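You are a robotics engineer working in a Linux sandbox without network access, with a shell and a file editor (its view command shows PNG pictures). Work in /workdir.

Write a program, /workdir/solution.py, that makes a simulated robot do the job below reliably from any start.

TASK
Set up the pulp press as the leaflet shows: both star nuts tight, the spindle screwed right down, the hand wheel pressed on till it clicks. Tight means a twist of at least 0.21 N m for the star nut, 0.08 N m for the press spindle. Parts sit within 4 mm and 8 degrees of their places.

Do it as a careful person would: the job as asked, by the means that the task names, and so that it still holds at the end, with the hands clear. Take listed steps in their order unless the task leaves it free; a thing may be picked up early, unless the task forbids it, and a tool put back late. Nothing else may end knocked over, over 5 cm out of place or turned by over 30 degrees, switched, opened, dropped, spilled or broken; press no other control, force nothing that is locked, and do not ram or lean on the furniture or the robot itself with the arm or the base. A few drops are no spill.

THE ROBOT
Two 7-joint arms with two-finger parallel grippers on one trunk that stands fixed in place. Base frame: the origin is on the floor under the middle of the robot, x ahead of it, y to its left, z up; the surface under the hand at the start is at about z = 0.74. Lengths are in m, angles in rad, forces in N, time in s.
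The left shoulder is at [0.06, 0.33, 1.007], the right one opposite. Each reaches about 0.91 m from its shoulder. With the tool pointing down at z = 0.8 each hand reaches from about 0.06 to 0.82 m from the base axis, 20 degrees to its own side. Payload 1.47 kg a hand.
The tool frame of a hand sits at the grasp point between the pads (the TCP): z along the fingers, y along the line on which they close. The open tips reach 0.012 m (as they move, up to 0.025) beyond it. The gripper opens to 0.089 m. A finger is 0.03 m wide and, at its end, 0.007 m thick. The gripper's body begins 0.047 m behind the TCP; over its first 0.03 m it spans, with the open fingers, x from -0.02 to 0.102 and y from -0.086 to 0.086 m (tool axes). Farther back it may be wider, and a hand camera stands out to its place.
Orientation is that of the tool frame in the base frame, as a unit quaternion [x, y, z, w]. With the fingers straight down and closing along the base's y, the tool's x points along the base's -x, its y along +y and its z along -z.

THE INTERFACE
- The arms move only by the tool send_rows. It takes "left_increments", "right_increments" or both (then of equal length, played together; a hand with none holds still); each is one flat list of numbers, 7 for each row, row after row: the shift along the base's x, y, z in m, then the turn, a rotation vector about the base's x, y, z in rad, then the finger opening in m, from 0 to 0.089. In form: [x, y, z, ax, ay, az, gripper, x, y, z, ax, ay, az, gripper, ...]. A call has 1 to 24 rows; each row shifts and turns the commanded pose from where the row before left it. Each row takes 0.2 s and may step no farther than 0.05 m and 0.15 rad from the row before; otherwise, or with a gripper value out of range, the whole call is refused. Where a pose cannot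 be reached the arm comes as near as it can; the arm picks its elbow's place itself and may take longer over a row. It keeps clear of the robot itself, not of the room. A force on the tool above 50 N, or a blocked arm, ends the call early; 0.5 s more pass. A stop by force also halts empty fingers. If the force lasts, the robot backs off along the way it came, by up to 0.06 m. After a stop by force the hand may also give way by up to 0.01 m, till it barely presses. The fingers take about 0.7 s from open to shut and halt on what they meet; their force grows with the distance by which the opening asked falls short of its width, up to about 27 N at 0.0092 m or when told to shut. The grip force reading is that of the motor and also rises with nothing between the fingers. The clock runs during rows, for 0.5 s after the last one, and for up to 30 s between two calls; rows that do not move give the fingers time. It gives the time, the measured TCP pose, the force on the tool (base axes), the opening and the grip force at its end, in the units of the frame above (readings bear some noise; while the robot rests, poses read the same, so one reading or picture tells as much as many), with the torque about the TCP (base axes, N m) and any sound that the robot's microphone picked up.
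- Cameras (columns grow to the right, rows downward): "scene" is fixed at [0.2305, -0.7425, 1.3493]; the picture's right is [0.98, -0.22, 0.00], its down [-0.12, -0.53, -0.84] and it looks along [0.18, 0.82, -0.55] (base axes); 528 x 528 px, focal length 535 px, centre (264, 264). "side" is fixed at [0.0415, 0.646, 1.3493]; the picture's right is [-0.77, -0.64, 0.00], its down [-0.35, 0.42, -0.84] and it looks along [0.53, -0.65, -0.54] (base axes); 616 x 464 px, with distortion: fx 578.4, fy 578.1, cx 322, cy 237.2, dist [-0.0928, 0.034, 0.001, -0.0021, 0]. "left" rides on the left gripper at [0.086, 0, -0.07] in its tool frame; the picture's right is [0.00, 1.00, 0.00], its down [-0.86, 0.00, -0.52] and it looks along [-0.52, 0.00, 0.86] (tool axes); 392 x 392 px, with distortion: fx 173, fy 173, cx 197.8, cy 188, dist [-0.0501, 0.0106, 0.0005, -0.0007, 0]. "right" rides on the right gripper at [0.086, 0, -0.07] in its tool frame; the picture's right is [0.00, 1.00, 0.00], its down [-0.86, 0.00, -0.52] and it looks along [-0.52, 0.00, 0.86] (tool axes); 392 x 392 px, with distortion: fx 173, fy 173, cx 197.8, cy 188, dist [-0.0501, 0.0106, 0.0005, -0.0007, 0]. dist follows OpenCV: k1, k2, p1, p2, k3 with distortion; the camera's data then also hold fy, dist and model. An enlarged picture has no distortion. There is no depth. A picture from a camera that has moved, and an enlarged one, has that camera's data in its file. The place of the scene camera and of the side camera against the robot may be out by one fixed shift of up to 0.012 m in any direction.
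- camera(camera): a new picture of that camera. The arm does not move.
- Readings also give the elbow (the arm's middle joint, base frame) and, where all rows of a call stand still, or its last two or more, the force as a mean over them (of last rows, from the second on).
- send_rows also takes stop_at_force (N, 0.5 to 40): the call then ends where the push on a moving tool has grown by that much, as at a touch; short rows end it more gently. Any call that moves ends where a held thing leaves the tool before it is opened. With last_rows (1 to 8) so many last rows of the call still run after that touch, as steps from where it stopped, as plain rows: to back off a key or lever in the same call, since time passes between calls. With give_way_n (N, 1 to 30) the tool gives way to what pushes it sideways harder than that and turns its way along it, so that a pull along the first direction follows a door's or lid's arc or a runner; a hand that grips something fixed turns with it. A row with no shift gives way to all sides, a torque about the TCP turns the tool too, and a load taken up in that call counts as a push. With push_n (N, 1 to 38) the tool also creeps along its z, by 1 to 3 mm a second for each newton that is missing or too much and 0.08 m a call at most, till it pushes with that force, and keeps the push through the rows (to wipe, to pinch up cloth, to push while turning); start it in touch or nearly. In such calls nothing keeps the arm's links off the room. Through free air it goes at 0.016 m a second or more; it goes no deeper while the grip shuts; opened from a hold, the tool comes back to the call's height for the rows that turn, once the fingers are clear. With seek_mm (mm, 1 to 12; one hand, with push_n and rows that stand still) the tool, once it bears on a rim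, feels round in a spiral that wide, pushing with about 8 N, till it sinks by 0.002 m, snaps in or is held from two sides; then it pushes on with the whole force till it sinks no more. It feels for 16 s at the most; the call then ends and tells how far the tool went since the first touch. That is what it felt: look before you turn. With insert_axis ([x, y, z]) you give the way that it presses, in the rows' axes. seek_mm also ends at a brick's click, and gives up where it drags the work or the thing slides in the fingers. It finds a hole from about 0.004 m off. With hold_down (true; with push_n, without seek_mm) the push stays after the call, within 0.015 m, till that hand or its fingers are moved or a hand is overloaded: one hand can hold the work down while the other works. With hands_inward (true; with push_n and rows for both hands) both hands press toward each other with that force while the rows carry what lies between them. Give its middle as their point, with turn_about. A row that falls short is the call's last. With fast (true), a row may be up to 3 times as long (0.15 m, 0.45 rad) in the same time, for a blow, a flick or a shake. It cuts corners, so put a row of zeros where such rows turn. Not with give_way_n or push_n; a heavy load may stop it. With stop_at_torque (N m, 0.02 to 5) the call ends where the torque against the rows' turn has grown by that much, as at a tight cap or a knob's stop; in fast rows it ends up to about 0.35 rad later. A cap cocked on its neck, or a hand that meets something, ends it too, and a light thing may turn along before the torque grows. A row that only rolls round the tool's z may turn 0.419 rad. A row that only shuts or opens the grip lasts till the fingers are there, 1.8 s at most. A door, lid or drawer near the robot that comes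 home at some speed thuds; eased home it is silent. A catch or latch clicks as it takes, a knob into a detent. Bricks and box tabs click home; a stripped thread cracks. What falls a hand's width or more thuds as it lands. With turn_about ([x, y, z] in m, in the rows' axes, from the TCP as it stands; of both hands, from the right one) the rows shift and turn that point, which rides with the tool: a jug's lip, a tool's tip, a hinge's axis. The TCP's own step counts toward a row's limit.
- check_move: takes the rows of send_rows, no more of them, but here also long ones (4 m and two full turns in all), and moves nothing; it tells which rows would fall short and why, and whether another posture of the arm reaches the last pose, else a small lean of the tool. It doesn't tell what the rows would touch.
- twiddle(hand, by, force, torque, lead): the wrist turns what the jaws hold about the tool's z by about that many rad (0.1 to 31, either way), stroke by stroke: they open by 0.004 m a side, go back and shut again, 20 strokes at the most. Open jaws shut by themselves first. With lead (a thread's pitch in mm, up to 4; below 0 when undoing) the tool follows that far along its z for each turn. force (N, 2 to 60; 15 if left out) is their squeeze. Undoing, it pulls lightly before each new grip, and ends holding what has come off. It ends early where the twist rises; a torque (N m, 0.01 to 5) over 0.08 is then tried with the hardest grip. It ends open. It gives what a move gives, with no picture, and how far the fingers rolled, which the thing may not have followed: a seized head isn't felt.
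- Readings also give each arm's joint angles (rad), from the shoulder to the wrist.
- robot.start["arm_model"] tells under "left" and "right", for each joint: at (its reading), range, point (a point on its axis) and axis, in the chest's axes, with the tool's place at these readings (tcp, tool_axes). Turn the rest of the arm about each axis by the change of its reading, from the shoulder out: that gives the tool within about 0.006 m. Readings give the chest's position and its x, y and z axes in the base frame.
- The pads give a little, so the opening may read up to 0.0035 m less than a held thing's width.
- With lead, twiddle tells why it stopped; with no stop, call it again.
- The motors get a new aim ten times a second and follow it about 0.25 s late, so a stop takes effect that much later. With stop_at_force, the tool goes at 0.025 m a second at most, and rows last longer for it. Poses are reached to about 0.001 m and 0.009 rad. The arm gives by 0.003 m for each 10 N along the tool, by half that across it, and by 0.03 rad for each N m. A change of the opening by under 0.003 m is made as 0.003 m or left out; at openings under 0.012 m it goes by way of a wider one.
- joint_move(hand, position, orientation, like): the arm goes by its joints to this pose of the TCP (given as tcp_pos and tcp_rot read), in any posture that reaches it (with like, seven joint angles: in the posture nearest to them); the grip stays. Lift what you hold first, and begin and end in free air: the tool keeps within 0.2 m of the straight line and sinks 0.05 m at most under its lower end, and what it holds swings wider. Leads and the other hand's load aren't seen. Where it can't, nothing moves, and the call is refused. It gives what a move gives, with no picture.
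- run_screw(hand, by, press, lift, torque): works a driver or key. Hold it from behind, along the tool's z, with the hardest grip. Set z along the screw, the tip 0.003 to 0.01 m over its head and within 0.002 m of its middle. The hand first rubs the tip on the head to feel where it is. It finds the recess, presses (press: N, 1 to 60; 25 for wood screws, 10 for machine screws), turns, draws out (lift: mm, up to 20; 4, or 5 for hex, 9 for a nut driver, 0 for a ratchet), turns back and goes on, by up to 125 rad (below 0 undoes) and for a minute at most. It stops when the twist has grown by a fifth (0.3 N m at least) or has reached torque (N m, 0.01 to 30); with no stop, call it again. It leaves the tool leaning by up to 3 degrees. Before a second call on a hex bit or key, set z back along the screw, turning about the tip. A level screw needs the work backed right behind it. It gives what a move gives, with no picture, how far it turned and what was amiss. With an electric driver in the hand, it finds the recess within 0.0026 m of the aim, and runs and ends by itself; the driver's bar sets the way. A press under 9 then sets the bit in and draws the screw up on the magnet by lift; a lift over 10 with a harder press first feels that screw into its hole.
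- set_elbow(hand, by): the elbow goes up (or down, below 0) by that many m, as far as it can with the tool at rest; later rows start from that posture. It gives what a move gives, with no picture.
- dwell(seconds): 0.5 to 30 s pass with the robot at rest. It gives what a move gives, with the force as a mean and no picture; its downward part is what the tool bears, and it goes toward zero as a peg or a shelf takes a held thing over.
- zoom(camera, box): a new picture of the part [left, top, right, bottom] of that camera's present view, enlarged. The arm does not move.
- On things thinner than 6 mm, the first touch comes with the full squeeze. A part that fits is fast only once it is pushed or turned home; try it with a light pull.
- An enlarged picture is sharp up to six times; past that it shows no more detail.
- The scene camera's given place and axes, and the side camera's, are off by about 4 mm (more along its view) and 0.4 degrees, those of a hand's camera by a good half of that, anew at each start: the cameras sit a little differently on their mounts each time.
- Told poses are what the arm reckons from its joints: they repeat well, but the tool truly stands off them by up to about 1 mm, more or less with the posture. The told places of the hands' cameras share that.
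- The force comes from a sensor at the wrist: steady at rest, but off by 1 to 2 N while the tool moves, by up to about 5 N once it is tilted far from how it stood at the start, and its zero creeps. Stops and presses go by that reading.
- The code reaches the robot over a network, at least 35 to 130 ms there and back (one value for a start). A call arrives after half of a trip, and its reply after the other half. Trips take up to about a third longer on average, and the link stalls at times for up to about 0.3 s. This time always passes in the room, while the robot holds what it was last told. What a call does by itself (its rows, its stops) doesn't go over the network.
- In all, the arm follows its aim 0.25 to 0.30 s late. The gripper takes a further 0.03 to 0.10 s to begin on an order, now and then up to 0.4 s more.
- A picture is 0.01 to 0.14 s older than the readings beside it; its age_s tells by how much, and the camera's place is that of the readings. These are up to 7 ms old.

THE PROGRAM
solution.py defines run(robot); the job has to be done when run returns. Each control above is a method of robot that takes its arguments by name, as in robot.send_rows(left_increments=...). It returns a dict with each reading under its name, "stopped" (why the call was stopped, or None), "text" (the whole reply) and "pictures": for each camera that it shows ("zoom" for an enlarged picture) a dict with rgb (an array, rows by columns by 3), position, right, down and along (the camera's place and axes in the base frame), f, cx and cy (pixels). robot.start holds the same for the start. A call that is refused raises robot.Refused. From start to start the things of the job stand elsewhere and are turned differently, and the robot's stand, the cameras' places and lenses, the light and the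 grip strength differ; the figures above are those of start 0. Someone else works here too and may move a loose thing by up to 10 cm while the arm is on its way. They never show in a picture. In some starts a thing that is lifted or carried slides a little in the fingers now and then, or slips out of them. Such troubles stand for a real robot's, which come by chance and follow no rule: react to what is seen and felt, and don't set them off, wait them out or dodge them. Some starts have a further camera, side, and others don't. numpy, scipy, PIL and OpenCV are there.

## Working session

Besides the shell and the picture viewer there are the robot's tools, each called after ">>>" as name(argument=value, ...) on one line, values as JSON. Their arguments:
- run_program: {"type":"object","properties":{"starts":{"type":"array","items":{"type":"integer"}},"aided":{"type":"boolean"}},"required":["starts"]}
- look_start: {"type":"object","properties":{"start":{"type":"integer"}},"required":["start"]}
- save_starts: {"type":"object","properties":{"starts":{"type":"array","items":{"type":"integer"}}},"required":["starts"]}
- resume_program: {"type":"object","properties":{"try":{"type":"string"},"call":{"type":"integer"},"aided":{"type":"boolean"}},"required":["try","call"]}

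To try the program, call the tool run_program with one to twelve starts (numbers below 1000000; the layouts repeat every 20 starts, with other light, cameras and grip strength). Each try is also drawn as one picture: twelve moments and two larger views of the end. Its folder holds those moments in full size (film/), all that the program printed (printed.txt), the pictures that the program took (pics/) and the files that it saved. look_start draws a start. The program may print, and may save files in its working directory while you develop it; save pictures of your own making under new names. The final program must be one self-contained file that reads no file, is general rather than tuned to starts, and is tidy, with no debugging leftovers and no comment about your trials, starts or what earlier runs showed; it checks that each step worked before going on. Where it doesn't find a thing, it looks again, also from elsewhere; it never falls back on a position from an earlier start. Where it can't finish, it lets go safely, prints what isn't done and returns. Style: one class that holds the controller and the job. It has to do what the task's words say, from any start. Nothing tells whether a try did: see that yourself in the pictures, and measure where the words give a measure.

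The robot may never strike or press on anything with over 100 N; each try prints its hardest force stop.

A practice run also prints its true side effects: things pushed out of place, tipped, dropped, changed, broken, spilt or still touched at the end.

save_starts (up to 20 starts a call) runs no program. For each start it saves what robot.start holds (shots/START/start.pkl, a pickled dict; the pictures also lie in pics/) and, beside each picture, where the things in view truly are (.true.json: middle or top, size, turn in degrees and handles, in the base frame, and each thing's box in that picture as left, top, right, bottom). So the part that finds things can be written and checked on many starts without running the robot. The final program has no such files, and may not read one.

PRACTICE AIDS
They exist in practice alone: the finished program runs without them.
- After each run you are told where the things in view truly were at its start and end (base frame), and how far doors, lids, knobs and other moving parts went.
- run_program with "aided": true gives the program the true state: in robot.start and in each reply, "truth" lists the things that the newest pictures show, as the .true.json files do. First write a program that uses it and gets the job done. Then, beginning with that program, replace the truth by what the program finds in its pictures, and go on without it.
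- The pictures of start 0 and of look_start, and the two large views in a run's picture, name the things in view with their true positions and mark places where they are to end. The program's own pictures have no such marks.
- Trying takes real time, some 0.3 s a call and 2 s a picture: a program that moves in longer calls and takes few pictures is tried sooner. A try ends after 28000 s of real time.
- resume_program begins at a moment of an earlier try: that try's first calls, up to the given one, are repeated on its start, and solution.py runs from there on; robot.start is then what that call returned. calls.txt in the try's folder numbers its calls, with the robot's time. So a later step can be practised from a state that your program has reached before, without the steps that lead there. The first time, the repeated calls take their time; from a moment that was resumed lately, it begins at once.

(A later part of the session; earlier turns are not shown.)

```bash
cd /workdir; cat src/c_arm.py
```

```text
    # ------------------------------------------------------------ moving

    def call(self, control, **arguments):
        try:
            reply = getattr(self.robot, control)(**arguments)
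        except self.robot.Refused as refusal:
            raise Setback(f'{control} was refused: {refusal}') from None
        if 'left_tcp_pos' in reply:
            self.now = reply
        self.clicked |= re.search('heard:.*(snap|click)', reply['text']) is not None
        return reply

    def tool(self, hand):
        return pose(self.now[hand + '_tcp_pos'], Rotation.from_quat(self.now[hand + '_tcp_rot']).as_rotvec())

    def width(self, hand):
        return self.now[hand + '_gripper_width']

    def forward(self, hand, angles):
        """The tool's poses and Jacobians for rows of joint angles."""
        arm = self.arm[hand]
        chain = np.tile(np.eye(4), (len(angles), 1, 1))
        axes, points = [], []
        for axis, point, change in zip(arm.axes, arm.points, (angles - arm.at).T):
            axes.append(chain[:, :3, :3] @ axis)
            points.append(chain[:, :3, :3] @ point + chain[:, :3, 3])
            link = np.tile(np.eye(4), (len(angles), 1, 1))
            link[:, :3, :3] = Rotation.from_rotvec(np.outer(change, axis)).as_matrix()
            link[:, :3, 3] = point - link[:, :3, :3] @ point
            chain = chain @ link
        chain = chain @ arm.tool
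        axes, levers = np.stack(axes, 1), chain[:, None, :3, 3] - np.stack(points, 1)
        return chain, np.concatenate([np.cross(axes, levers), axes], 2).transpose(0, 2, 1)

    def joints(self, hand, goals):
        """Joint angles for tool poses with the elbow up, and how far each set stays inside the limits."""
        goals, arm = np.reshape(goals, (-1, 4, 4)), self.arm[hand]
        wrist = goals[:, :3, 3] - 0.25 * goals[:, :3, 2] - arm.points[0]
        bearing, sense = np.arctan2(wrist[:, 1], wrist[:, 0]), arm.axes[0, 2]
        angles = np.tile([0, 0.1, 0, 1.9, 0, 1.2, 0], (len(goals), 1))
        angles[:, 0], angles[:, 6] = sense * bearing, sense * (bearing - yaw_of(goals)) - np.pi
        for _ in range(30):
            tools, slopes = self.forward(hand, angles)
            slopes[:, :, 2] = 0
            miss = np.hstack([(goals - tools)[:, :3, 3], turn_between(tools, goals)])
            if np.abs(miss).max() < 1e-4:
                break
            across = slopes.transpose(0, 2, 1)
            step = (across @ np.linalg.solve(slopes @ across + 1e-4 * np.eye(6), miss[..., None]))[..., 0]
            angles += step * np.minimum(1, 0.4 / (np.abs(step).max(1, keepdims=True) + 1e-9))
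        angles[:, 4::2] = wrapped(angles[:, 4::2])
        margin = np.minimum(angles - arm.limits[:, 0], arm.limits[:, 1] - angles).min(1)
        return angles, np.where(np.abs(miss).max(1) < 1e-3, margin, -1)

    def send(self, hand, rows, **options):
        """Plays rows, and tells why they were stopped, if they were."""
        for first in range(0, len(rows), 24):
            increments = {hand + '_increments': np.ravel(rows[first:first + 24]).tolist()}
            stopped = self.call('send_rows', **increments, **options)['stopped']
            if stopped:
                return stopped
        return None

    def rows_through(self, hand, path, step=0.04, turn=0.14):
        rows = []
        for start, end in zip(path, path[1:]):
            shift, twist = (end - start)[:3, 3], turn_between(start, end)
            count = int(max(norm(shift) / step, norm(twist) / turn)) + 1
            rows += [[*shift / count, *twist / count, self.opening[hand]]] * count
        return rows

    def glide(self, hand, goal, step=0.04, **options):
        return self.send(hand, self.rows_through(hand, [self.tool(hand), goal], step), **options)

    def arrived(self, hand, goal, stopped):
        tool = self.tool(hand)
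        if stopped or norm((tool - goal)[:3, 3]) > 0.008 or norm(turn_between(tool, goal)) > 0.06:
            raise Setback(f'the {hand} hand did not get there ({stopped or "out of reach"})')

    def move(self, hand, goal, step=0.04, exact=False, **options):
        """Goes in a straight line, and makes up for what it fell short: with exact, however little."""
        stopped = self.glide(hand, goal, step, **options)
        if not stopped and (exact or norm((self.tool(hand) - goal)[:3, 3]) > 0.004):
            stopped = self.glide(hand, goal, step)
        self.arrived(hand, goal, stopped)

    def jump(self, hand, goal):
        angles, margin = self.joints(hand, goal)
        if margin[0] < -0.05:
            raise Setback(f'the {hand} hand cannot reach {goal[:3, 3].round(2)}')
        reply = self.call('joint_move', hand=hand, position=goal[:3, 3].tolist(), like=angles[0].tolist(),
                          orientation=Rotation.from_matrix(goal[:3, :3]).as_quat().tolist())
        self.arrived(hand, goal, reply['stopped'])

    def grip(self, hand, opening):
        self.opening[hand] = min(opening, WIDE_OPEN)
        self.send(hand, [[0, 0, 0, 0, 0, 0, self.opening[hand]]])

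    def raised(self, tools, load=np.zeros((0, 3)), spare=0.0):
        """Tool poses lifted till the hand, and a load given by its points, pass over everything."""
        top = max([TABLE + ROD_TOP] + [surface(item)[:, 2].max() for item in self.things if item.placed])
        lowest = (tools[..., 2, :3] @ np.vstack([HAND_POINTS, load]).T).min(-1) + tools[..., 2, 3]
        lifted = tools.copy()
        lifted[..., 2, 3] += np.maximum(top + 0.02 + spare - lowest, 0)
        return lifted

    def rise(self, hand):
        """Takes the empty hand up to where it can travel, drawing it in where it must."""
        goal = self.raised(self.tool(hand), spare=0.035)
        inward = (self.arm[hand].points[0] - goal[:3, 3]) * (1, 1, 0)
        if goal[2, 3] - self.tool(hand)[2, 3] > 0.004:
            ways = np.array([shifted(goal, share * inward) for share in (0, 0.02, 0.05, 0.1)])
            self.glide(hand, ways[(self.joints(hand, ways)[1] > -0.1).argmax()])

    def park(self, hand):
        if hand not in self.parked:
            self.rise(hand)
            self.jump(hand, spin(np.pi, (0.25, 0.46 * SIDE[hand], 1.05)) @ DOWN)
            self.parked.add(hand)

    def travel(self, hand, goal, opening=WIDE_OPEN):
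        """Brings the empty hand to a pose from above, with the other one out of the way."""
        self.park(HANDS[1 - HANDS.index(hand)])
        self.parked.discard(hand)
        self.rise(hand)
        ways = np.array([self.raised(goal, spare=spare) for spare in (0.035, 0.02, 0)])
        self.jump(hand, ways[(self.joints(hand, ways)[1] > 0).argmax()])
        self.opening[hand] = min(opening, WIDE_OPEN)
        self.move(hand, goal, exact=True)

    def carry(self, hand, goal, load):
        """Brings a load to a pose from above, along the way that the joints would take."""
        start, end = self.raised(np.array([self.tool(hand), goal]), load)
        self.move(hand, start, 0.025)
        angles = self.joints(hand, [start, end])[0]
        path = self.forward(hand, np.linspace(*angles, int(np.abs(np.diff(angles, axis=0)).max() / 0.09) + 2))[0]
        path = [self.tool(hand), *self.raised(path[1:-1], load), end]
        stopped = self.send(hand, self.rows_through(hand, path))
        if not stopped and np.abs(self.now[hand + '_joint angles'] - angles[1]).max() > 0.35:
            self.jump(hand, end)
        self.arrived(hand, end, stopped)
        self.move(hand, goal, 0.025, exact=True)

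    # ------------------------------------------------------------ planning

    @staticmethod
    def clearance(tools, solids, points):
        """How near the given solids of the hand come to the points, at each tool pose."""
        middles, halves = (np.array([solid[index] for solid in solids]) for index in (0, 1))
        low, high = (middles - halves).min(0) - 0.03, (middles + halves).max(0) + 0.03
        gaps = np.full(len(tools), 0.03)
        for index, tool in enumerate(tools):
            local = (points - tool[:3, 3]) @ tool[:3, :3]
            local = local[((local > low) & (local < high)).all(1)]
            if len(local):
                outside = np.maximum(np.abs(local[:, None] - middles) - halves, 0)
                gaps[index] = min(0.03, np.sqrt((outside ** 2).sum(2).min()))
        return gaps

    def strain(self, hand, tools, opening, others, lifts):
        """What speaks against each tool pose; infinite where it cannot be. lifts: the same poses, raised."""
        margin = self.joints(hand, np.concatenate([tools, lifts]))[1].reshape(2, -1).min(0)
        lowest = (tools[:, 2, :3] @ HAND_POINTS[HAND_POINTS[:, 2] < -0.04].T).min(1) + tools[:, 2, 3]
        tips = (tools[:, 2, :3] @ grid([-0.008, 0.008], [-opening / 2, opening / 2], [tip_of(opening)]).T).min(1)
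        able = (margin > 0) & (lowest > TABLE + 0.008) & (tips + tools[:, 2, 3] > TABLE)
        cost = np.full(len(tools), np.inf)
        if able.any():
            tools, solids = tools[able], gripper(opening)
            near = others[norm(others - tools[0, :3, 3], axis=1) < 0.4]
            gap = np.minimum(self.clearance(tools, solids[:4], near), self.clearance(tools, solids[4:], near) - 0.002)
            points = HAND_POINTS @ np.swapaxes(tools[:, :3, :3], 1, 2) + tools[:, None, :3, 3]
            height = points[..., 2] - TABLE
            crowding = ((self.clutter_at(points) > height) * np.exp(-height / 0.07)).mean(1)
            shunned = sum(3 * (norm(turn_between(tools, tool), axis=1) < 0.3) for side, tool in self.shunned
                          if side == hand and norm((tool - tools[0])[:3, 3]) < 0.05)
            astray = np.maximum(-SIDE[hand] * tools[:, 1, 3] - 0.05, 0)
            cost[able] = (np.where(gap > 0.001, 6 * np.exp(-gap / 0.003), np.inf) + 40 * crowding + shunned + 8 * astray
                          + 4 * np.arccos(np.clip(-tools[:, 2, 2], -1, 1)) ** 2 + np.exp(-margin[able] / 0.15))
        return cost

    def obstacles(self, *apart):
        return np.concatenate([surface(item) for item in self.things if not any(item is own for own in apart)])

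    @staticmethod
    def pinch(point, yaw, tilt, width, depth=0.0, roll=0.0):
        """A tool pose, tilted about the closing line, whose pads reach that far beyond a point."""
        aside = np.clip(0.012 * np.sin(tilt), -0.006, 0.006)
        tool = spin(yaw, point) @ pose(turn=(roll, 0, 0)) @ pose(turn=(0, tilt, 0)) @ DOWN
        return tool @ pose((aside, 0, depth - tip_of(width)))

    def upright_grasps(self, item, sites):
        hold, base = HOLDS[item.kind], item.pose @ NUT_FLIP if overturned(item.pose) else item.pose
        return np.array([base @ self.pinch((x, y, hold.reach + 0.009 * abs(np.sin(tilt))), yaw, tilt, hold.width)
                         for tilt in TILTS for x, y, yaw in sites])

    def crosswise_grasps(self, item):
        """Grasps across a lying part."""
        hold = HOLDS[item.kind]
        axis, point = item.pose[:3, 2], apply(item.pose, (0, 0, hold.waist))
        yaw = np.arctan2(axis[1], axis[0])
        tools = []
        for flip, tilt, roll in grid([0, np.pi], np.linspace(-0.8, 0.8, 9), [0, -0.2, 0.2]):
            room = hold.width / 2 - 0.002 - 0.009 * abs(np.sin(tilt)) - (hold.width / 2 + 0.007) * abs(roll)
            if room > 0.001:
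                tools.append(self.pinch(point, yaw + flip, tilt, hold.width, min(room / np.cos(tilt), 0.01), roll))
        return np.array(tools)

    def grasps(self, item):
        """Tool poses at which a part can be taken."""
        return self.crosswise_grasps(item) if lies(item.pose) else self.upright_grasps(item, HOLDS[item.kind].sites)

    @staticmethod
    def face_grasps(item):
        """Grasps of a lying spindle by the two faces of its collar, which need no room beside it."""
        back = 0.0072 + tip_of(COLLAR)
        choices = grid(np.arange(36) * TURN / 36, np.linspace(-0.008, 0.008, 5), [0, np.pi])
        tools = np.array([item.pose @ spin(angle) @ pose((aside, -back, 0), (-np.pi / 2, 0, 0)) @ spin(flip)
                          for angle, aside, flip in choices])
        return tools[tools[:, 2, 2] < -0.75]

    def plan(self, item, grasps, width, seats, sight, prices=0):
        """The cheapest way to take a part by one of the grasps and to bring it to one of the seats."""
        others, own = self.obstacles(item), surface(item)
        body = self.clearance(grasps, gripper(WIDE_OPEN)[6:], own) > 0.003
        loads = [apply(inv(grasp), own[::5]) for grasp in grasps]
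        lifts = np.array([self.raised(grasp, load) for grasp, load in zip(grasps, loads)])
        picks = []
        for hand in HANDS:
            for play, price in ((0.016, 0), (0.008, 1)):
                opening = min(width + play, WIDE_OPEN)
                costs = self.strain(hand, grasps, opening, others, lifts) + price
                picks += [(cost, index, hand, opening) for index, cost in enumerate(costs)
                          if np.isfinite(cost) and body[index]]
        best, judged = None, set()
        for cost, index, hand, opening in sorted(picks):
            if best and cost >= best.cost:
                break
            tools = seats @ inv(item.pose) @ grasps[index]
            sameness = (hand, np.sort(tools[:, :3, 2:].round(4), axis=0).tobytes(),
                        np.sort(tools[:, 0, 0].round(3)).tobytes())
            if sameness in judged:
                continue
            above = self.raised(shifted(tools, (0, 0, sight)), loads[index])
            judged.add(sameness)
            costs = self.strain(hand, tools, min(width + 0.01, WIDE_OPEN), others, above) + prices
            if np.isfinite(costs.min()) and (not best or cost + costs.min() < best.cost):
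                best = SimpleNamespace(cost=cost + costs.min(), hand=hand, opening=opening, width=width,
                                       held=inv(grasps[index]) @ item.pose, seat=seats[costs.argmin()])
        return best

    def free_seats(self, item, place):
        """Poses of a part, leaning as in the given one, at an open spot that both hands reach."""
        cells = grid(np.arange(0.3, 0.66, 0.01), np.arange(-0.3, 0.3, 0.01))
        busy = np.vstack([self.obstacles(item)[:, :2], np.argwhere(self.clutter > 0) * MAP_CELL + MAP_CORNER])
        reach = np.max([norm(cells - arm.points[0, :2], axis=1) for arm in self.arm.values()], axis=0)
        room = np.minimum(cKDTree(busy).query(cells)[0], 0.09) - 0.1 * np.maximum(reach, 0.6)
        room -= 0.01 * norm(cells - item.pose[:2, 3], axis=1)
        points = apply(place, item.shape.skin)
        middle = (*(points.min(0) + points.max(0))[:2] / 2, points[:, 2].min())
        return np.array([spin(yaw, (*cells[room.argmax()], TABLE)) @ shifted(place, np.negative(middle))
                         for yaw in np.arange(12) * TURN / 12])

    def plan_strokes(self, item, top, travel):
        """The hand, and its poses along the longest arc over which it can turn a part down from its top pose."""
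        others, hold, best = self.obstacles(item), HOLDS[item.kind], None
        yaws = -np.arange(72) * TURN / 72
        for tilt in (0, 0.12, -0.12, 0.24, -0.24, 0.36, -0.36):
            point = top[:3, 3] + (0, 0, hold.reach + 0.009 * abs(np.sin(tilt)))
            tools = np.array([self.pinch(point, yaw, tilt, hold.width) for yaw in yaws])
            lowest, lifts = shifted(tools, (0, 0, -travel)), self.raised(tools)
            for hand in HANDS:
                cost = self.strain(hand, lowest, hold.width + 0.012, others, lifts)
                for first in np.flatnonzero((cost < 3) & ~(np.roll(cost, 1) < 3)):
                    count = min((np.roll(cost, -first) < 3).argmin(), 37 if tilt else 62)
                    worth = count * (0.5 if tilt else 1) - 20 * abs(tilt)
                    if count > 10 and (not best or worth > best[0]):
                        best = worth, hand, np.roll(tools, -first, axis=0)[:count]
            if best and best[0] > 20:
                break
        if not best:
            raise Setback(f'there is no room to turn the {item.kind}')
        return best[1:]
```

```bash
cd /workdir; sed -n 1,290p src/d_job.py
```

```text
    # ------------------------------------------------------------ looking about

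    @staticmethod
    def camera_pose(picture):
        matrix = pose(picture['position'])
        matrix[:3, :3] = np.column_stack([picture['right'], picture['down'], picture['along']])
        return matrix

    def snap(self, hand, box):
        picture = self.call('zoom', camera=hand, box=[float(edge) for edge in box])['pictures']['zoom']
        return self.make_view(hand, picture['rgb'], self.camera_pose(picture), picture['f'],
                              (picture['cx'], picture['cy']), self.tool(hand), self.width(hand))

    def look(self, hand, points, border=0.01):
        """An enlarged picture that takes in the points."""
        optics = self.optics[hand]
        local = apply(inv(self.tool(hand) @ optics.mount), points)
        depth = np.maximum(local[:, 2:], 0.02)
        pixels = optics.centre + optics.focal * local[:, :2] / depth
        low = np.clip((pixels - optics.focal * border / depth).min(0), 0, optics.size)
        high = np.clip((pixels + optics.focal * border / depth).max(0), 0, optics.size)
        half = np.clip((high - low).max() / 2, optics.size / 12, optics.size / 2)
        middle = np.clip((low + high) / 2, half, optics.size - half)
        return self.snap(hand, [*middle - half, *middle + half])

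    def lookout(self, hand, point, roll, height):
        """An upright tool pose as nearly over a point as the arm comes, with the wrist rolled so far."""
        shoulder = self.arm[hand].points[0, :2]
        away = point[:2] - shoulder
        place = shoulder + away * np.clip(norm(away), 0.26, 0.63) / norm(away)
        return spin(np.arctan2(away[1], away[0]) + np.pi + roll, (*place, height)) @ DOWN

    def survey(self, hand, shift=0.0):
        """Pictures of the hand's half of the table."""
        views, size = [], self.optics[hand].size
        for x, y in ((0.36, 0.30), (0.56, 0.30), (0.58, 0.10), (0.40, 0.08)):
            self.travel(hand, spin(-SIDE[hand] * np.pi / 2, (x + shift, SIDE[hand] * (y + shift), 1.04)) @ DOWN)
            views += [self.snap(hand, np.array(box) * size) for box in ((0, 0, 0.56, 0.56), (0.44, 0, 1, 0.56))]
        self.learn_table_colour(hand, views)
        return views

    def calibrate(self, hand, stand):
        """Looks at the stand from all round, to learn how the camera sits and where the stand is."""
        views = []
        for roll, height in ((-2.4, 1.0), (-0.8, 0.97), (0.8, 1.0), (2.4, 0.97)):
            self.travel(hand, self.lookout(hand, stand.pose[:3, 3], roll, height))
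            views.append(self.look(hand, surface(stand)))
        trials = []
        for along, nod in grid([0, -0.004, 0.004], [0, -0.005, 0.005]):
            self.camera_error[hand] = np.array([0, 0, along, nod, 0, 0])
            seen = self.fit(stand, views, (0.01, 0.01, 0, 0, 0, 0.1), reach=0.004, calibrate=True)
            trials.append((seen.quality, seen.pose, self.camera_error[hand]))
        quality, stand.pose, self.camera_error[hand] = max(trials, key=lambda trial: trial[0])
        if quality < 0.45:
            raise Setback('the stand is not where it seemed to be')
        return views

    def take_stock(self, shift):
        """Finds the stand, the parts and all else that stands on the table."""
        views = self.survey('right', shift) + self.survey('left', shift)
        self.things = []
        self.things = self.find('stand', views, *WORK_AREA)
        if not self.things:
            raise Setback('the stand is not to be seen')
        for hand in HANDS:
            views += self.calibrate(hand, self.things[0])
        for kind, count in STOCK.items():
            self.things += filter(plausible, self.find(kind, views, *WORK_AREA, count, toppled=False))
        self.map_clutter(views)

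    def search_table(self, kind, shift):
        """Goes over the whole table again for a part that is missing."""
        for side in HANDS if kind in ('cup', 'pan', 'basket', 'plate') else HANDS[::-1]:
            found = self.find(kind, self.survey(side, shift), *WORK_AREA)
            if found and plausible(found[0]):
                self.things += found
                return found[0]
        self.ghosts = []
        raise Setback(f'the {kind} is not to be seen')

    def recheck(self, item, views, span):
        """Brings a loose part's pose up to date if the pictures show it within that span."""
        middle = item.pose[:2, 3]
        seen = self.find(item.kind, views, middle - span, middle + span, apart=item)
        seen = max(seen + [self.confirm(item, views, item)], key=lambda other: other.quality)
        if seen.quality > seen.shape.sure:
            if norm((seen.pose - item.pose)[:3, 3]) > 0.006:
                item.placed, item.turned = False, 0.0
            item.pose, item.shape = seen.pose, seen.shape
        return seen.quality > seen.shape.sure

    def look_round(self, item, span):
        """Pictures of a thing, and of that span about it, from two sides."""
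        middle = item.pose[:3, 3]
        hand, views = 'left' if middle[1] > 0 else 'right', []
        for roll in next(self.sides):
            self.travel(hand, self.lookout(hand, middle, roll, max(0.97 + 0.4 * span, middle[2] + 0.08)))
            views.append(self.look(hand, surface(item), span))
        return views

    def inspect(self, item):
        """Looks closely at a loose part from two sides, and round about it if it has gone."""
        for span in (0.02, 0.13, 0.02):
            if self.recheck(item, self.look_round(item, span), span):
                if span < 0.1:
                    return
            elif span > 0.1:
                break
        self.ghosts.append(item)
        self.things = [other for other in self.things if other is not item]
        raise Setback(f'the {item.kind} is not where it seemed to be')

    def review(self):
        """Looks whether the press has been shifted, and lets what is on it follow."""
        stand, everything = self.things[0], self.things
        views, middle = self.look_round(stand, 0.08), stand.pose[:2, 3]
        self.things = [item for item in everything if not item.placed]
        guesses = [seen.pose for seen in self.find('stand', views, middle - 0.13, middle + 0.13, apart=stand)]
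        self.things = everything
        seen = self.best_fit('stand', [stand.pose] + guesses, views, (0.003, 0.003, 0, 0, 0, 0.03))
        if seen.quality > 0.4:
            change = seen.pose @ inv(stand.pose)
            for item in self.things:
                if item.placed or item is stand:
                    item.pose = change @ item.pose

    def host(self, step):
        """The thing that a part goes onto."""
        if step.host == 'rods':
            return thing('rods', self.things[0].pose)
        return next(item for item in self.things if item.kind == step.host and (item.placed or item is self.things[0]))

    @staticmethod
    def seat_on(host, step):
        return spin(yaw_of(host.pose), host.pose[:3, 3]) @ pose(step.seat)

    # ------------------------------------------------------------ taking and setting down

    def check_hold(self, plan):
        """Makes sure that the part is in the fingers. One that was lost on the way is sought below them."""
        if abs(self.width(plan.hand) - plan.width) > 0.003:
            if self.load:
                carried = (self.tool(plan.hand) @ plan.held - self.load.home)[:3, 3] * (1, 1, 0)
                self.load.item.pose = shifted(self.load.home, carried * (norm(carried) > 0.03))
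            self.load = None
            raise Setback(f'the {plan.hand} hand does not hold the part')

    def last_look(self, hand, item):
        """Makes sure that a part is still there, and corrects its place."""
        slack = (0.001, 0.001, 0.0005, 0.02, 0.02, 0.03) if lies(item.pose) else (0.003, 0.003, 0, 0, 0, 0.1)
        guesses = [item.pose] if lies(item.pose) else hereabouts(item.pose)
        if item.kind == 'nut':
            guesses += [item.pose @ spin(turn) for turn in (-0.3, 0.3)]
        seen = self.best_fit(item.kind, guesses, [self.look(hand, surface(item))], slack, screens=self.screens(item))
        shift = (seen.pose - item.pose)[:3, 3]
        if seen.quality < 0.45 or norm(shift) > 0.008:
            raise Setback(f'the {item.kind} has moved')
        item.pose = seen.pose if lies(item.pose) or item.shape.period > 2 else shifted(item.pose, shift)

    def pick(self, item, plan):
        """Takes a part as planned, after a last look at it, and lifts it clear."""
        hand, grasp = plan.hand, item.pose @ inv(plan.held)
        self.shunned.append((hand, grasp))
        self.travel(hand, shifted(grasp, (0, 0, max(0.06, 0.88 - grasp[2, 3]))), plan.opening)
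        self.last_look(hand, item)
        grasp = item.pose @ inv(plan.held)
        self.move(hand, shifted(grasp, (0, 0, 0.05)))
        self.move(hand, grasp, 0.005, exact=True, stop_at_force=10)
        plan.held = inv(self.tool(hand)) @ item.pose
        plan.held[1, 3] = (inv(grasp) @ item.pose)[1, 3]
        self.grip(hand, max(plan.width - SQUEEZE, 0))
        self.check_hold(plan)
        self.shunned.pop()
        self.load = SimpleNamespace(item=item, plan=plan, home=item.pose)
        self.move(hand, shifted(self.tool(hand), (0, 0, 0.04)), 0.01)
        self.check_hold(plan)

    def bring(self, item, plan, place):
        self.carry(plan.hand, place @ inv(plan.held), apply(plan.held, item.shape.skin))
        self.check_hold(plan)

    def doubt(self, matter, complaint):
        """A poor picture is a setback. Where it stays poor after fresh looks, touch has to decide."""
        self.doubts.append(matter)
        if self.doubts.count(matter) < 3:
            raise Setback(complaint)

    def see_load(self, item, plan):
        """Measures how the part sits in the fingers, where it may have slid or swung."""
        tool = self.tool(plan.hand)
        believed, axes = tool @ plan.held, spin(yaw_of(tool))
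        hinge = axes[:3, 1] @ believed[:3, :3]
        guesses = [shifted(believed, (0, 0, -slide)) @ pose(turn=hinge * swing)
                   for slide in (0, -0.003, 0.003, 0.006, 0.009, 0.012)
                   for swing in ((0, 0.12, -0.12) if item.kind == 'spindle' else (0,))]
        seen = self.best_fit(item.kind, guesses, [self.look(plan.hand, apply(believed, item.shape.skin))],
                             (0.0015, 0.0005, 0.003, 0.01, 0.06, 0.01), axes=axes, reach=0.002)
        if seen.quality < (0.7 if item.kind == 'beam' else 0.5):
            self.doubt('load', f'the {item.kind} does not sit in the fingers as it should')
        if seen.quality > 0.4:
            plan.held = inv(tool) @ seen.pose

    def landmarks(self, step):
        """The edges of the host by which a seat is measured."""
        host = self.host(step)
        points = apply(host.pose, host.shape.edges[:, 0])
        span = 0.1 if step.kind in ('pan', 'beam') else 0.06
        return points[norm((points - self.seat_on(host, step)[:3, 3])[:, :2], axis=1) < span]

    def vantage(self, item, plan, step):
        """Where to hold a part over its seat, or a little beside it, so that it hides least of the host."""
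        above, points = shifted(plan.seat, (0, 0, step.sight)), self.landmarks(step)
        if apply(above, item.shape.skin)[:, 2].min() < TABLE + ROD_TOP + 0.012:
            return above
        shifts = np.vstack([(0, 0, 0), dots(0.025, 0), dots(0.05, 0)])
        places = np.array([shifted(above, shift) for shift in shifts])
        tools = places @ inv(plan.held)
        costs = self.strain(plan.hand, tools, plan.width, self.obstacles(item), tools) + 40 * norm(shifts, axis=1)
        for index, (place, tool) in enumerate(zip(places, tools)):
            camera = tool @ self.optics[plan.hand].mount
            local = apply(inv(camera), points)
            shown = (np.abs(local[:, :2]) < local[:, 2:]).all(1)
            for where, solids in ((place, item.shape.solids), (tool, gripper(plan.width)[:-4])):
                shown &= ~hidden(apply(inv(where), points), apply(inv(where), camera[:3, 3]), solids)
            costs[index] -= 8 * shown.mean()
        return places[costs.argmin()]

    def see_seat(self, item, plan, step):
        """Measures where the part has to go, with the camera that also sees the part. The play in
        the stack is used to keep it on the press's axis."""
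        host = self.host(step)
        screens = self.screens(item, host) + [(self.tool(plan.hand) @ plan.held, item.shape.solids)]
        seen = self.best_fit(host.kind, hereabouts(host.pose), [self.look(plan.hand, self.landmarks(step), 0.015)],
                             (0.0015, 0.0015, 0, 0, 0, 0.01), screens=screens[step.host == 'rods':])
        if seen.quality < 0.35:
            self.doubt('seat', f'the seat of the {item.kind} is not where it was')
            seen = host
        seat = self.seat_on(seen, step)
        if host.kind == 'stand':
            self.press_axis[plan.hand] = seen.pose[:2, 3]
        elif host.kind in ('pan', 'basket') and plan.hand in self.press_axis:
            stray = self.press_axis[plan.hand] - seat[:2, 3]
            seat[:2, 3] += stray * PLAY / max(norm(stray), PLAY)
        return seat @ spin(yaw_of(plan.seat) - yaw_of(host.pose))

    def stir(self, hand):
        """Sinks a little on a small spiral, so that a load that has caught on an edge slips past it."""
        share = np.linspace(0, 1, 25)
        radius, angle = 0.002 * np.sqrt(np.abs(np.sin(np.pi * share))), 3 * TURN * share
        path = np.column_stack([radius * np.cos(angle), radius * np.sin(angle), -0.006 * np.minimum(2 * share, 1)])
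        self.send(hand, [[*shift, 0, 0, 0, self.opening[hand]] for shift in np.diff(path, axis=0)])

    def lower(self, plan, seat, entry, ledges=()):
        """Lowers the load till it bears on something and sinks no more; tells how high it then is over its seat."""
        hand, goal = plan.hand, seat @ inv(plan.held)
        self.move(hand, shifted(goal, (0, 0, entry + 0.006)), 0.015, exact=True)
        for ledge in sorted(ledges, reverse=True):
            if self.tool(hand)[2, 3] > goal[2, 3] + ledge:
                self.glide(hand, shifted(goal, (0, 0, ledge + 0.003)), 0.003, stop_at_force=7)
                self.stir(hand)
        for _ in range(4):
            height = self.tool(hand)[2, 3]
            stopped = self.glide(hand, shifted(goal, (0, 0, -0.004)), 0.003, stop_at_force=7)
            if not stopped or height - self.tool(hand)[2, 3] < 0.0005:
                break
        self.check_hold(plan)
        return self.tool(hand)[2, 3] - goal[2, 3]

    def release(self, item, plan):
        hand = plan.hand
        item.pose = self.tool(hand) @ plan.held
        item.shape = looks(item.kind, item.pose)
        self.grip(hand, plan.width + 0.01)
        self.load = None
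        self.move(hand, shifted(self.tool(hand), (0, 0, 0.04)), 0.015)

    def set_down(self, item, plan, place):
        self.bring(item, plan, shifted(place, (0, 0, 0.05)))
        self.lower(plan, place, 0.03)
        self.release(item, plan)

    def recover(self):
        """Gets back to empty hands in free air; what is still held goes back where it came from."""
        try:
            if self.load:
                self.check_hold(self.load.plan)
                self.set_down(self.load.item, self.load.plan, self.load.home)
        except Setback:
            if self.load:
                hand = self.load.plan.hand
```

```bash
cd /workdir; sed -n 291,560p src/d_job.py; cat src/z_tail.py; echo ------; cat dev/tail.py; echo -----; cat dev/flip.py
```

```text
                self.glide(hand, shifted(self.tool(hand), (0, 0, -0.3)), 0.004, stop_at_force=7)
                self.grip(hand, self.width(hand) + 0.01)
        self.load = None
        for hand in set(HANDS) - self.parked:
            if self.width(hand) > self.opening[hand] + 0.002:
                self.grip(hand, self.width(hand) + 0.01)
            self.rise(hand)

    # ------------------------------------------------------------ the steps

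    def plan_shunt(self, item, planner):
        """A way to lay a part on an open spot, turned so that the planner can go on from there."""
        seats, home, prices = self.free_seats(item, item.pose), item.pose, []
        for item.pose in seats:
            onward = planner(item)
            prices.append(onward.cost if onward else np.inf)
        item.pose, width = home, HOLDS[item.kind].width
        plans = [self.plan(item, self.grasps(item), width, seats, 0.05, prices)]
        if item.kind == 'spindle' and lies(item.pose):
            plans.append(self.plan(item, self.face_grasps(item), COLLAR, seats, 0.05, prices))
        for rank, sites in enumerate(SPARE_SITES.get(item.kind, []), 1):
            plans.append(self.plan(item, self.upright_grasps(item, sites), width, seats, 0.05, np.add(prices, rank)))
        return min(filter(None, plans), key=lambda plan: plan.cost, default=None)

    def plan_detour(self, item, plan, planner):
        """A move to an open spot, if the planner's plan from where the part is now is missing or much worse."""
        detour = self.plan_shunt(item, planner) if not plan or plan.cost > 7 else None
        return detour if detour and (not plan or detour.cost + 1 < plan.cost) else None

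    def plan_stand_up(self, item):
        """A way to set a toppled part on its foot again, or so nearly that it tips onto it. One that
        stands on its head comes half of the way, onto its side."""
        if overturned(item.pose):
            choices = [(lean, pose(turn=(np.pi / 2 - lean, 0, 0)) @ spin(yaw) @ NUT_FLIP)
                       for lean, yaw in grid([0, 0.2], np.arange(6) * TURN / 6)]
        else:
            axis = item.pose[:3, 2]
            hinge = np.cross(axis, (0, 0, 1)) / norm(axis[:2])
            choices = [(lean, pose(turn=hinge * (np.arccos(axis[2]) - lean)) @ item.pose) for lean in (0, 0.2, 0.4)]
        seats = [self.free_seats(item, place) for _, place in choices]
        return self.plan(item, self.grasps(item), HOLDS[item.kind].width, np.concatenate(seats), 0.05,
                         np.repeat([3 * lean for lean, _ in choices], len(seats[0])))

    def stand_up(self, item):
        """Brings a toppled part one move nearer to standing on its foot."""
        plan = self.plan_stand_up(item)
        plan = self.plan_detour(item, plan, self.plan_stand_up) or plan
        if not plan:
            raise Setback(f'the {item.kind} has toppled and cannot be stood up')
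        self.shunt(item, plan)

    def shunt(self, item, plan):
        self.pick(item, plan)
        self.set_down(item, plan, plan.seat)
        self.inspect(item)

    def plan_step(self, item, step):
        period = item.shape.period if item.kind in ('pan', 'beam') else TURN / 24
        seat = self.seat_on(self.host(step), step)
        seats = np.array([seat @ spin(yaw) for yaw in np.arange(0, TURN - 0.01, period)])
        return self.plan(item, self.grasps(item), HOLDS[item.kind].width, seats, step.sight)

    def fit_part(self, item, step):
        """Takes a part, puts it on its seat and makes sure that it sits there."""
        for _ in range(5):
            if overturned(item.pose) or (lies(item.pose) and item.kind not in SLENDER):
                self.stand_up(item)
        plan = self.plan_step(item, step)
        detour = self.plan_detour(item, plan, lambda part: self.plan_step(part, step))
        if detour:
            self.shunt(item, detour)
            plan = self.plan_step(item, step)
        if not plan:
            raise Setback(f'the {item.kind} cannot be brought to its place')
        self.pick(item, plan)
        vantage, ledges = self.vantage(item, plan, step), step.ledges
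        self.bring(item, plan, vantage)
        for _ in range(3):
            self.see_load(item, plan)
            seat = self.see_seat(item, plan, step)
            above = shifted(seat, (0, 0, step.sight))
            if norm((vantage - above)[:3, 3]) > 0.015:
                self.move(plan.hand, above @ inv(plan.held), 0.02)
            stall = self.lower(plan, seat, step.entry, ledges)
            if stall < 0.0035:
                self.release(item, plan)
                self.check_seat(item, plan.hand, seat)
                return
            ledges = *step.ledges, min(stall + 0.001, step.entry)
            self.move(plan.hand, above @ inv(plan.held), 0.008)
            self.move(plan.hand, vantage @ inv(plan.held), 0.02, exact=True)
            self.check_hold(plan)
        self.shunned.append((plan.hand, plan.seat @ inv(plan.held)))
        raise Setback(f'the {item.kind} does not go down')

    def check_seat(self, item, hand, seat):
        """Looks from two sides whether a part that was let go sits on its seat."""
        points, middle = apply(seat, item.shape.skin), seat[:3, 3]
        views = [self.look(hand, points)]
        roll = wrapped(yaw_of(self.tool(hand)) - yaw_of(self.lookout(hand, middle, 0, 1)))
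        self.travel(hand, self.lookout(hand, middle, roll - 2.2 * np.sign(roll), max(0.96, middle[2] + 0.08)))
        views.append(self.look(hand, points))
        guesses = [seat @ spin(turn) for turn in np.arange(3) * TURN / 18] if item.kind == 'nut' else [seat]
        guesses = [shifted(guess, (0, 0, high)) for high in (0, 0.004, 0.009, 0.015, -0.005) for guess in guesses]
        seen = self.best_fit(item.kind, guesses + hereabouts(item.pose), views, (0.003, 0.003, 0.003, 0.05, 0.05, 0.2),
                             screens=self.screens(item))
        miss = seen.pose[:3, 3] - middle
        if seen.quality > 0.45:
            item.pose = seen.pose
        if seen.quality < 0.45 or norm(miss[:2]) > 0.0035 or abs(miss[2]) > 0.003 or lean_of(seen.pose) > 0.1:
            raise Setback(f'the {item.kind} does not sit as it should')
        item.pose, item.placed = spin(yaw_of(seen.pose), (*seen.pose[:2, 3], middle[2])), True

    def stroke(self, item, hand, arc, sink):
        """Grips and turns along the arc while sinking; gives the angle turned and whether the twist rose."""
        thread = THREADS[item.kind]
        path = [shifted(tool, (0, 0, -share * sink)) for tool, share in zip(arc, np.linspace(0, 1, len(arc)))]
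        self.grip(hand, 0)
        if abs(self.width(hand) - HOLDS[item.kind].width) > 0.0035:
            raise Setback(f'the {item.kind} is not between the fingers')
        rows = self.arc_rows(hand, path, 0.41 if item.turned < thread.free else 0.07)
        stopped = self.send(hand, rows, stop_at_torque=thread.touch)
        return (yaw_of(arc[0]) - yaw_of(self.tool(hand)) + 0.2) % TURN - 0.2, bool(stopped)

    def arc_rows(self, hand, path, pace):
        """Rows along poses that lie round one upright axis, each of at most that angle."""
        upright = lean_of(path[0]) < 0.03
        every = int((min(pace, 0.4) if upright else min(pace, 0.14)) / (TURN / 72)) or 1
        path = list(path[:-1:every]) + [path[-1]]
        return self.rows_through(hand, path, turn=min(pace, 0.41) if upright else min(pace, 0.14))

    def screw(self, item):
        """Turns a nut or the spindle down, stroke by stroke, till it is tight."""
        thread, width = THREADS[item.kind], HOLDS[item.kind].width

        def depth():
            return min(item.turned * thread.lead, thread.travel)

        top = shifted(item.pose, (0, 0, depth()))
        hand, arc = self.plan_strokes(item, top, thread.travel)
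        self.travel(hand, shifted(arc[0], (0, 0, 0.045)), width + 0.012)
        seen = self.fit(item, [self.look(hand, surface(item))], (0.001, 0.001, 0, 0, 0, 0.1),
                        screens=self.screens(item))
        arc = shifted(arc, (seen.pose - item.pose)[:3, 3] * (seen.quality > 0.5))
        firm, limit = 0, item.turned + 3 * TURN + 1.5 * thread.travel / thread.lead
        while firm < thread.proofs:
            if item.turned > limit:
                raise Setback(f'the {item.kind} does not get tight')
            start = shifted(arc, (0, 0, -depth()))
            self.move(hand, start[0], 0.005, exact=True)
            sink = min((len(arc) - 1) * TURN / 72 * thread.lead, thread.travel - depth())
            angle, stopped = self.stroke(item, hand, start, sink)
            item.turned += angle
            item.pose = shifted(top, (0, 0, -depth()))
            self.swing_back(hand, start, width)
            while stopped and firm < thread.proofs:
                self.move(hand, shifted(arc[0], (0, 0, -depth())), 0.005, exact=True)
                stopped = self.tighten(hand, item, arc)
                firm = firm + 1 if stopped else 0
                self.swing_back(hand, start, width)
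        item.pose = shifted(top, (0, 0, -thread.travel))
        self.move(hand, shifted(self.tool(hand), (0, 0, 0.05)), 0.015)

    def swing_back(self, hand, arc, width):
        self.grip(hand, width + 0.012)
        here = self.tool(hand)
        index = np.abs(wrapped(yaw_of(arc) - yaw_of(here))).argmin()
        if index:
            self.send(hand, self.arc_rows(hand, arc[index::-1], 0.41))

    def tighten(self, hand, item, arc):
        """Turns on by small steps with the full grip; tells whether the twist asked for was felt."""
        thread, axis = THREADS[item.kind], item.pose[:3, 3]
        rest = self.twist(hand, axis)
        self.grip(hand, 0)
        twists = []
        for _ in range(int(min(thread.sweep, (len(arc) - 1) * TURN / 72) / thread.nudge)):
            here = self.tool(hand)
            self.glide(hand, spin(-thread.nudge, axis) @ shifted(here, -axis))
            twists.append(self.twist(hand, axis) - rest)
            if min(twists[-2:]) > thread.most and len(twists) > 1:
                break
        return max(twists) > thread.tight and np.mean(twists[-5:]) > thread.tight / 3

    def twist(self, hand, axis):
        """The torque on the tool about the upright through a point."""
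        lever = self.tool(hand)[:3, 3] - axis
        return (self.now[hand + '_wrist_torque'] + np.cross(lever, self.now[hand + '_force']))[2]

    def press_home(self, item):
        """Presses on the wheel's hub with the shut fingers till it clicks."""
        hub = apply(item.pose, (0, 0, 0.015))
        tools = np.array([self.pinch(hub, yaw, tilt, 0) for tilt in (0, 0.12, -0.12, 0.24, -0.24)
                          for yaw in np.arange(24) * TURN / 24])
        costs = np.array([self.strain(hand, tools, 0, self.obstacles(item), self.raised(tools)) for hand in HANDS])
        if not np.isfinite(costs.min()):
            raise Setback('the hand wheel is out of reach')
        hand, tool = HANDS[costs.min(1).argmin()], tools[costs.min(0).argmin()]
        self.travel(hand, shifted(tool, (0, 0, 0.03)), 0)
        self.grip(hand, 0)
        self.move(hand, shifted(tool, (0, 0, 0.005)), 0.01, exact=True)
        self.send(hand, [[0] * 7] * 24, push_n=38)
        self.move(hand, shifted(tool, (0, 0, 0.04)), 0.015)
        if not self.clicked:
            raise Setback('the hand wheel did not click')

    def place(self, step):
        """Does one step of the leaflet, with fresh tries after a setback."""
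        item, self.clicked, self.doubts = None, False, []
        for attempt in range(10):
            try:
                if 'seat' in self.doubts:
                    self.review()
                if not any(item is known for known in self.things):
                    loose = [other for other in self.things if other.kind == step.kind and not other.placed]
                    item = loose[0] if loose else self.search_table(step.kind, 0.02 * (attempt % 3 - 1))
                if attempt or item.kind == 'spindle':
                    self.inspect(item)
                if not item.placed:
                    self.fit_part(item, step)
                if step.kind in THREADS:
                    self.screw(item)
                if step.kind == 'wheel' and not self.clicked:
                    self.press_home(item)
                return True
            except (Setback, ValueError) as setback:
                print(f'{step.kind}: {setback}')
                self.recover()
        return False

    def prepare(self):
        """Finds the things, looking again from other places if it has to."""
        for hand in HANDS:
            self.rise(hand)
        for shift in (0, 0.03, -0.03):
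            try:
                self.take_stock(shift)
                return True
            except (Setback, ValueError) as setback:
                print(setback)
        return False

    def work(self):
        """Does the steps in their order, takes the hands clear and tells what is left undone."""
        left = list(STEPS)
        try:
            if self.prepare():
                while left and self.place(left[0]):
                    left.pop(0)
            for hand in HANDS:
                self.park(hand)
        except Setback as setback:
            print(setback)
        print('Not done: ' + ', '.join(step.kind for step in left) if left else 'The press is set up.')


def run(robot):
    PressJob(robot).work()
------


import time, pickle, os
np.set_printoptions(precision=4, suppress=True, linewidth=200)
NAME={'press stand':'stand','catch cup':'cup','spouted pan':'pan','pulp basket':'basket','pressing plate':'plate','press column':'column','press beam':'beam','star nut':'nut','press spindle':'spindle','hand wheel':'wheel','peg board':'peg board'}
class Dev(PressJob):
    n=0; truth=[]; ncall=0
    def log(s,*a):
        open('log.txt','a').write(f"[{s.ncall} {s.now['time_s']:.0f}] "+' '.join(map(str,a))+'\n')
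    def call(s,control,**k):
        s.ncall+=1
        r=super().call(control,**k)
        if r.get('truth'): s.truth=r['truth']
        x=[l for l in r['text'].split('\n') if re.match('heard|stopped|note|warn',l) or 'reach' in l or 'short' in l or 'felt' in l]
        if x or r['stopped']: s.log('   ',control,{a:b for a,b in k.items() if 'incr' not in a and a not in('like','orientation','position')},re.sub('; the commanded.*|the force on the tool changed by as much as was asked','',str(x))[:200])
        return r
    def snap(s,hand,box):
        p=s.call('zoom',camera=hand,box=[float(e) for e in box])['pictures']['zoom']
        a=(hand,p['rgb'],s.camera_pose(p),p['f'],(p['cx'],p['cy']),s.tool(hand),s.width(hand))
        v=s.make_view(*a); v.rgb=p['rgb']; v.id=s.ncall
        with open('views.pkl','ab') as f: pickle.dump(dict(id=s.ncall,args=(a[0],cv2.imencode('.png',a[1])[1],*a[2:]),err=s.camera_error[hand],table=dict(s.table_colour),things=[(t.kind,t.pose,t.placed) for t in s.things],truth=s.truth),f)
        return v
    def off(s,it):
        c=apply(it.pose,{'stand':(0,-.029,.084),'rods':(0,-.029,.084),'pan':(0,-.015,.012),'spindle':(0,0,-.013),'cup':(0,0,.02),'basket':(0,0,.03),'plate':(0,0,.015),'column':(0,0,.043),'beam':(0,0,.0095),'nut':(0,0,.009),'wheel':(0,0,.008)}.get(it.kind,(0,0,.02)))
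        T=[t for t in s.truth if NAME.get(t['name'])==it.kind.replace('rods','stand')]
        if not T: return ''
        t=min(T,key=lambda t:norm(c-t['centre'])); return f"off {((c-t['centre'])*1000).round(1)} tilt {t['tilt']}"
    tag=''; chosen=None
    def best_fit(s,*a,**k): s.chosen=super().best_fit(*a,**k); return s.chosen
    def vantage(s,item,plan,step):
        r=super().vantage(item,plan,step); d=(r-plan.seat)[:2,3]
        if norm(d)>.001: s.log('vantage',(d*1e3).round())
        return r
    def last_look(s,*a): return s.traced('last',super().last_look,*a)
    def review(s): return s.traced('review',super().review)
    def fit(s,item,views,slack,*a,**k):
        r=super().fit(item,views,slack,*a,**k)
        if s.tag: s.fits.append((item,r,views))
        return r
    def traced(s,tag,f,*a):
        s.tag=tag; s.fits=[]
        try: return f(*a)
        finally:
            s.tag=''
            if s.fits:
                g,r,vs=max(s.fits,key=lambda x:x[1].quality+(tag!='look' and x[1] is s.chosen)); g0=s.fits[0][0] if tag in('load','seat','check','last') else g
                s.log(tag,r.kind,'q %.2f'%r.quality,r.pose[:3,3],'d',((r.pose-g0.pose)[:3,3]*1000).round(1),'rot',np.degrees(turn_between(g0.pose,r.pose)).round(1),s.off(r))
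                for v in vs[:2]:
                    im=cv2.resize(v.rgb,None,fx=1.25,fy=1.25,interpolation=cv2.INTER_CUBIC)
                    for u in s.project(v,apply(r.pose,s.outline(r.shape,apply(inv(r.pose),s.eye(v)[:3,3]))[:,0])):
                        if abs(u).max()<1e4: cv2.circle(im,(int(u[0]*20-8),int(u[1]*20-8)),18,(255,0,255),-1,cv2.LINE_AA,4)
                    cv2.putText(im,f'{v.id} {tag} {r.kind} {r.quality:.2f}',(4,18),0,.6,(255,255,0),2)
                    cv2.imwrite(f'f{v.id:04d}_{tag}_{r.kind}.jpg',im[...,::-1])
    def see_load(s,*a): return s.traced('load',super().see_load,*a)
    def see_seat(s,*a): return s.traced('seat',super().see_seat,*a)
    def check_seat(s,*a): return s.traced('check',super().check_seat,*a)
    def recheck(s,*a): return s.traced('look',super().recheck,*a)
    def take_stock(s,*a):
        super().take_stock(*a); s.log('cal',{h:(e*1000).round(1) for h,e in s.camera_error.items()})
        s.log('stock',[(t.kind,round(float(t.quality),2),t.pose[:3,3].round(3).tolist()) for t in s.things]); s.keep()
    def keep(s):
        pickle.dump({k:v for k,v in s.__dict__.items() if k in('opening','camera_error','table_colour','clutter','parked')}|dict(things=[(t.kind,t.pose,t.placed) for t in s.things],ncall=s.ncall,done=s.done,skip=s.done),open(f'state{s.ncall}.pkl','wb'))
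    def pick(s,item,plan):
        d=lambda T:int(np.degrees(np.arccos(np.clip(-T[2,2],-1,1)))+.5)
        s.log('PICK',item.kind,plan.hand,'w',plan.width,'tilt',d(item.pose@inv(plan.held)),d(plan.seat@inv(plan.held)),'cost %.1f'%plan.cost,item.pose[:3,3],'->',plan.seat[:3,3])
        try: super().pick(item,plan)
        finally: s.log('  width',s.width(plan.hand))
    def lower(s,plan,seat,entry,ledges=()):
        r=super().lower(plan,seat,entry,ledges); s.log('lower',r<.0035,np.round(ledges,3),'miss',((s.tool(plan.hand)@plan.held-seat)[:3,3]*1000).round(1),'F',s.now[plan.hand+'_force']); return r
    def stroke(s,item,hand,arc,*a):
        r=super().stroke(item,hand,arc,*a); s.log('stroke',hand,len(arc),'%.2f'%r[0],r[1],'z',s.tool(hand)[2,3],'F',s.now[hand+'_force'],'T',s.now[hand+'_wrist_torque'],'w',s.width(hand)); return r
    def twist(s,*a):
        r=super().twist(*a); s.tw.append(round(float(r),2)); return r
    def tighten(s,*a):
        s.tw=[]; r=super().tighten(*a); s.log('tighten',r,s.tw,s.width(a[0])); return r
    def recover(s):
        import sys; s.log('SETBACK',str(sys.exc_info()[1])[:90]); super().recover()
    done=0; skip=0
    def place(s,step):
        if s.skip>0: s.skip-=1; return True
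        s.log('STEP',step.kind); s.keep(); r=super().place(step); s.done+=1; return r
    def prepare(s):
        f='/workdir/dev/resume.pkl'
        if s.now['time_s']>0:
            d=pickle.load(open(f,'rb')); s.things=[]
            for k,p,pl in d.pop('things'): t=thing(k,p); t.placed=pl; s.things.append(t)
            s.__dict__.update(d); return True
        return super().prepare()

def run(robot):
    if not robot.start['pictures']:
        for h in HANDS: robot.start['pictures'][h]=robot.camera(camera=h)['pictures'][h]
    j=Dev(robot); t=time.time()
    try: j.work()
    finally: j.log('END real %.0f'%(time.time()-t))
-----

def work(s):
    s.prepare()
    for it in [t for t in s.things if t.kind=='nut']:
        W=HOLDS['nut'].width
        for a in range(8):
            try:
                if a: s.inspect(it)
                if overturned(it.pose): break
                if lies(it.pose):
                    ax=it.pose[:3,2]; h=np.cross(ax,(0,0,-1))/norm(ax[:2])
                    seats=np.concatenate([s.free_seats(it,pose(turn=h*(np.arccos(-ax[2])-l))@it.pose) for l in (0,.3)])
                else: seats=np.concatenate([s.free_seats(it,pose(turn=(1.5,0,0))@spin(y)) for y in np.arange(6)*TURN/6])
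                plan=s.plan(it,s.grasps(it),W,seats,.05)
                if not plan: s.log('no harness plan'); break
                s.pick(it,plan); s.set_down(it,plan,plan.seat)
            except Setback: s.recover()
        s.log('HARNESS DONE overturned',overturned(it.pose)); it.pose=spin(0,(*it.pose[:2,3]+(.02,-.03),TABLE)); it.shape=SHAPES['nut']
        for a in range(5):
            try:
                s.inspect(it)
                for _ in range(5):
                    if overturned(it.pose) or lies(it.pose): s.log('STANDUP',overturned(it.pose)); s.stand_up(it)
                break
            except Setback: s.recover()
        s.log('RESULT up',round(it.pose[2,2],2),s.off(it))
    for h in HANDS: s.park(h)
Dev.work=work
```

>>> run_program(starts=[130,132], aided=true)

```text
start 130: the program ran to its end; ended at 445 s after 279 calls; force stops 0; side effects: none; picture: runs/039_start130/film.png
truly, at the start (base frame, m): press stand middle [0.436, 0.043, 0.824], turned 8.0 degrees; catch cup middle [0.591, 0.115, 0.76], turned 89.0 degrees; spouted pan middle [0.472, 0.235, 0.752], turned -169.0 degrees; pulp basket middle [0.355, 0.22, 0.77], turned -90.0 degrees; pressing plate middle [0.245, 0.149, 0.755], turned 176.0 degrees; press column middle [0.525, -0.145, 0.793], turned -90.0 degrees; press column middle [0.465, -0.145, 0.793], turned -90.0 degrees; press beam middle [0.238, -0.024, 0.749], turned -77.0 degrees; star nut middle [0.329, -0.112, 0.749], turned -177.0 degrees; star nut middle [0.321, -0.194, 0.749], turned 162.0 degrees; press spindle middle [0.5, -0.077, 0.752], turned 59.0 degrees; hand wheel middle [0.463, -0.259, 0.748], turned 100.0 degrees; peg board middle [0.465, -0.145, 0.76], turned -90.0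 degrees; ginger shot bottle middle [0.41, -0.345, 0.78], turned -85.0 degrees; beet shot bottle middle [0.49, -0.345, 0.78], turned -75.0 degrees; kale shot bottle middle [0.33, -0.345, 0.78], turned -95.0 degrees
truly, at the end (base frame, m): press stand middle [0.436, 0.043, 0.824], turned 8.0 degrees; catch cup middle [0.591, 0.115, 0.76], turned 89.0 degrees; spouted pan middle [0.472, 0.235, 0.752], turned -169.0 degrees; pulp basket middle [0.355, 0.22, 0.77], turned -90.0 degrees; pressing plate middle [0.245, 0.149, 0.755], turned 176.0 degrees; press column middle [0.525, -0.145, 0.793], turned -90.0 degrees; press column middle [0.465, -0.145, 0.793], turned -90.0 degrees; press beam middle [0.238, -0.024, 0.749], turned -77.0 degrees; star nut middle [0.568, -0.031, 0.749], turned -114.0 degrees; star nut middle [0.308, -0.24, 0.749], turned -63.0 degrees; press spindle middle [0.5, -0.077, 0.752], turned 59.0 degrees; hand wheel middle [0.463, -0.259, 0.748], turned 100.0 degrees; carrot shot bottle middle [0.33, -0.42, 0.78], turned -100.0 degrees; kale shot bottle middle [0.33, -0.345, 0.78], turned -95.0 degrees; pear shot bottle middle [0.41, -0.42, 0.78], turned -90.0 degrees; ginger shot bottle middle [0.41, -0.345, 0.78], turned -85.0 degrees

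start 132: the program ran to its end; ended at 346 s after 222 calls; force stops 0; side effects: none; picture: runs/039_start132/film.png
truly, at the start (base frame, m): press stand middle [0.408, -0.005, 0.824], turned -90.0 degrees; catch cup middle [0.235, 0.256, 0.76], turned -92.0 degrees; spouted pan middle [0.541, 0.188, 0.752], turned -50.0 degrees; pulp basket middle [0.355, 0.22, 0.77], turned -90.0 degrees; pressing plate middle [0.25, 0.16, 0.755], turned -93.0 degrees; press column middle [0.546, -0.176, 0.793], turned -99.0 degrees; press column middle [0.487, -0.167, 0.793], turned -99.0 degrees; press beam middle [0.249, -0.002, 0.749], turned -87.0 degrees; star nut middle [0.312, -0.16, 0.749], turned 96.0 degrees; star nut middle [0.341, -0.264, 0.749], turned 67.0 degrees; press spindle middle [0.395, -0.192, 0.753], turned -125.0 degrees; hand wheel middle [0.232, -0.252, 0.748], turned 87.0 degrees; peg board middle [0.487, -0.167, 0.76], turned -99.0 degrees; ginger shot bottle middle [0.41, -0.345, 0.78], turned -85.0 degrees; beet shot bottle middle [0.49, -0.345, 0.78], turned -75.0 degrees; kale shot bottle middle [0.33, -0.345, 0.78], turned -95.0 degrees
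truly, at the end (base frame, m):
```

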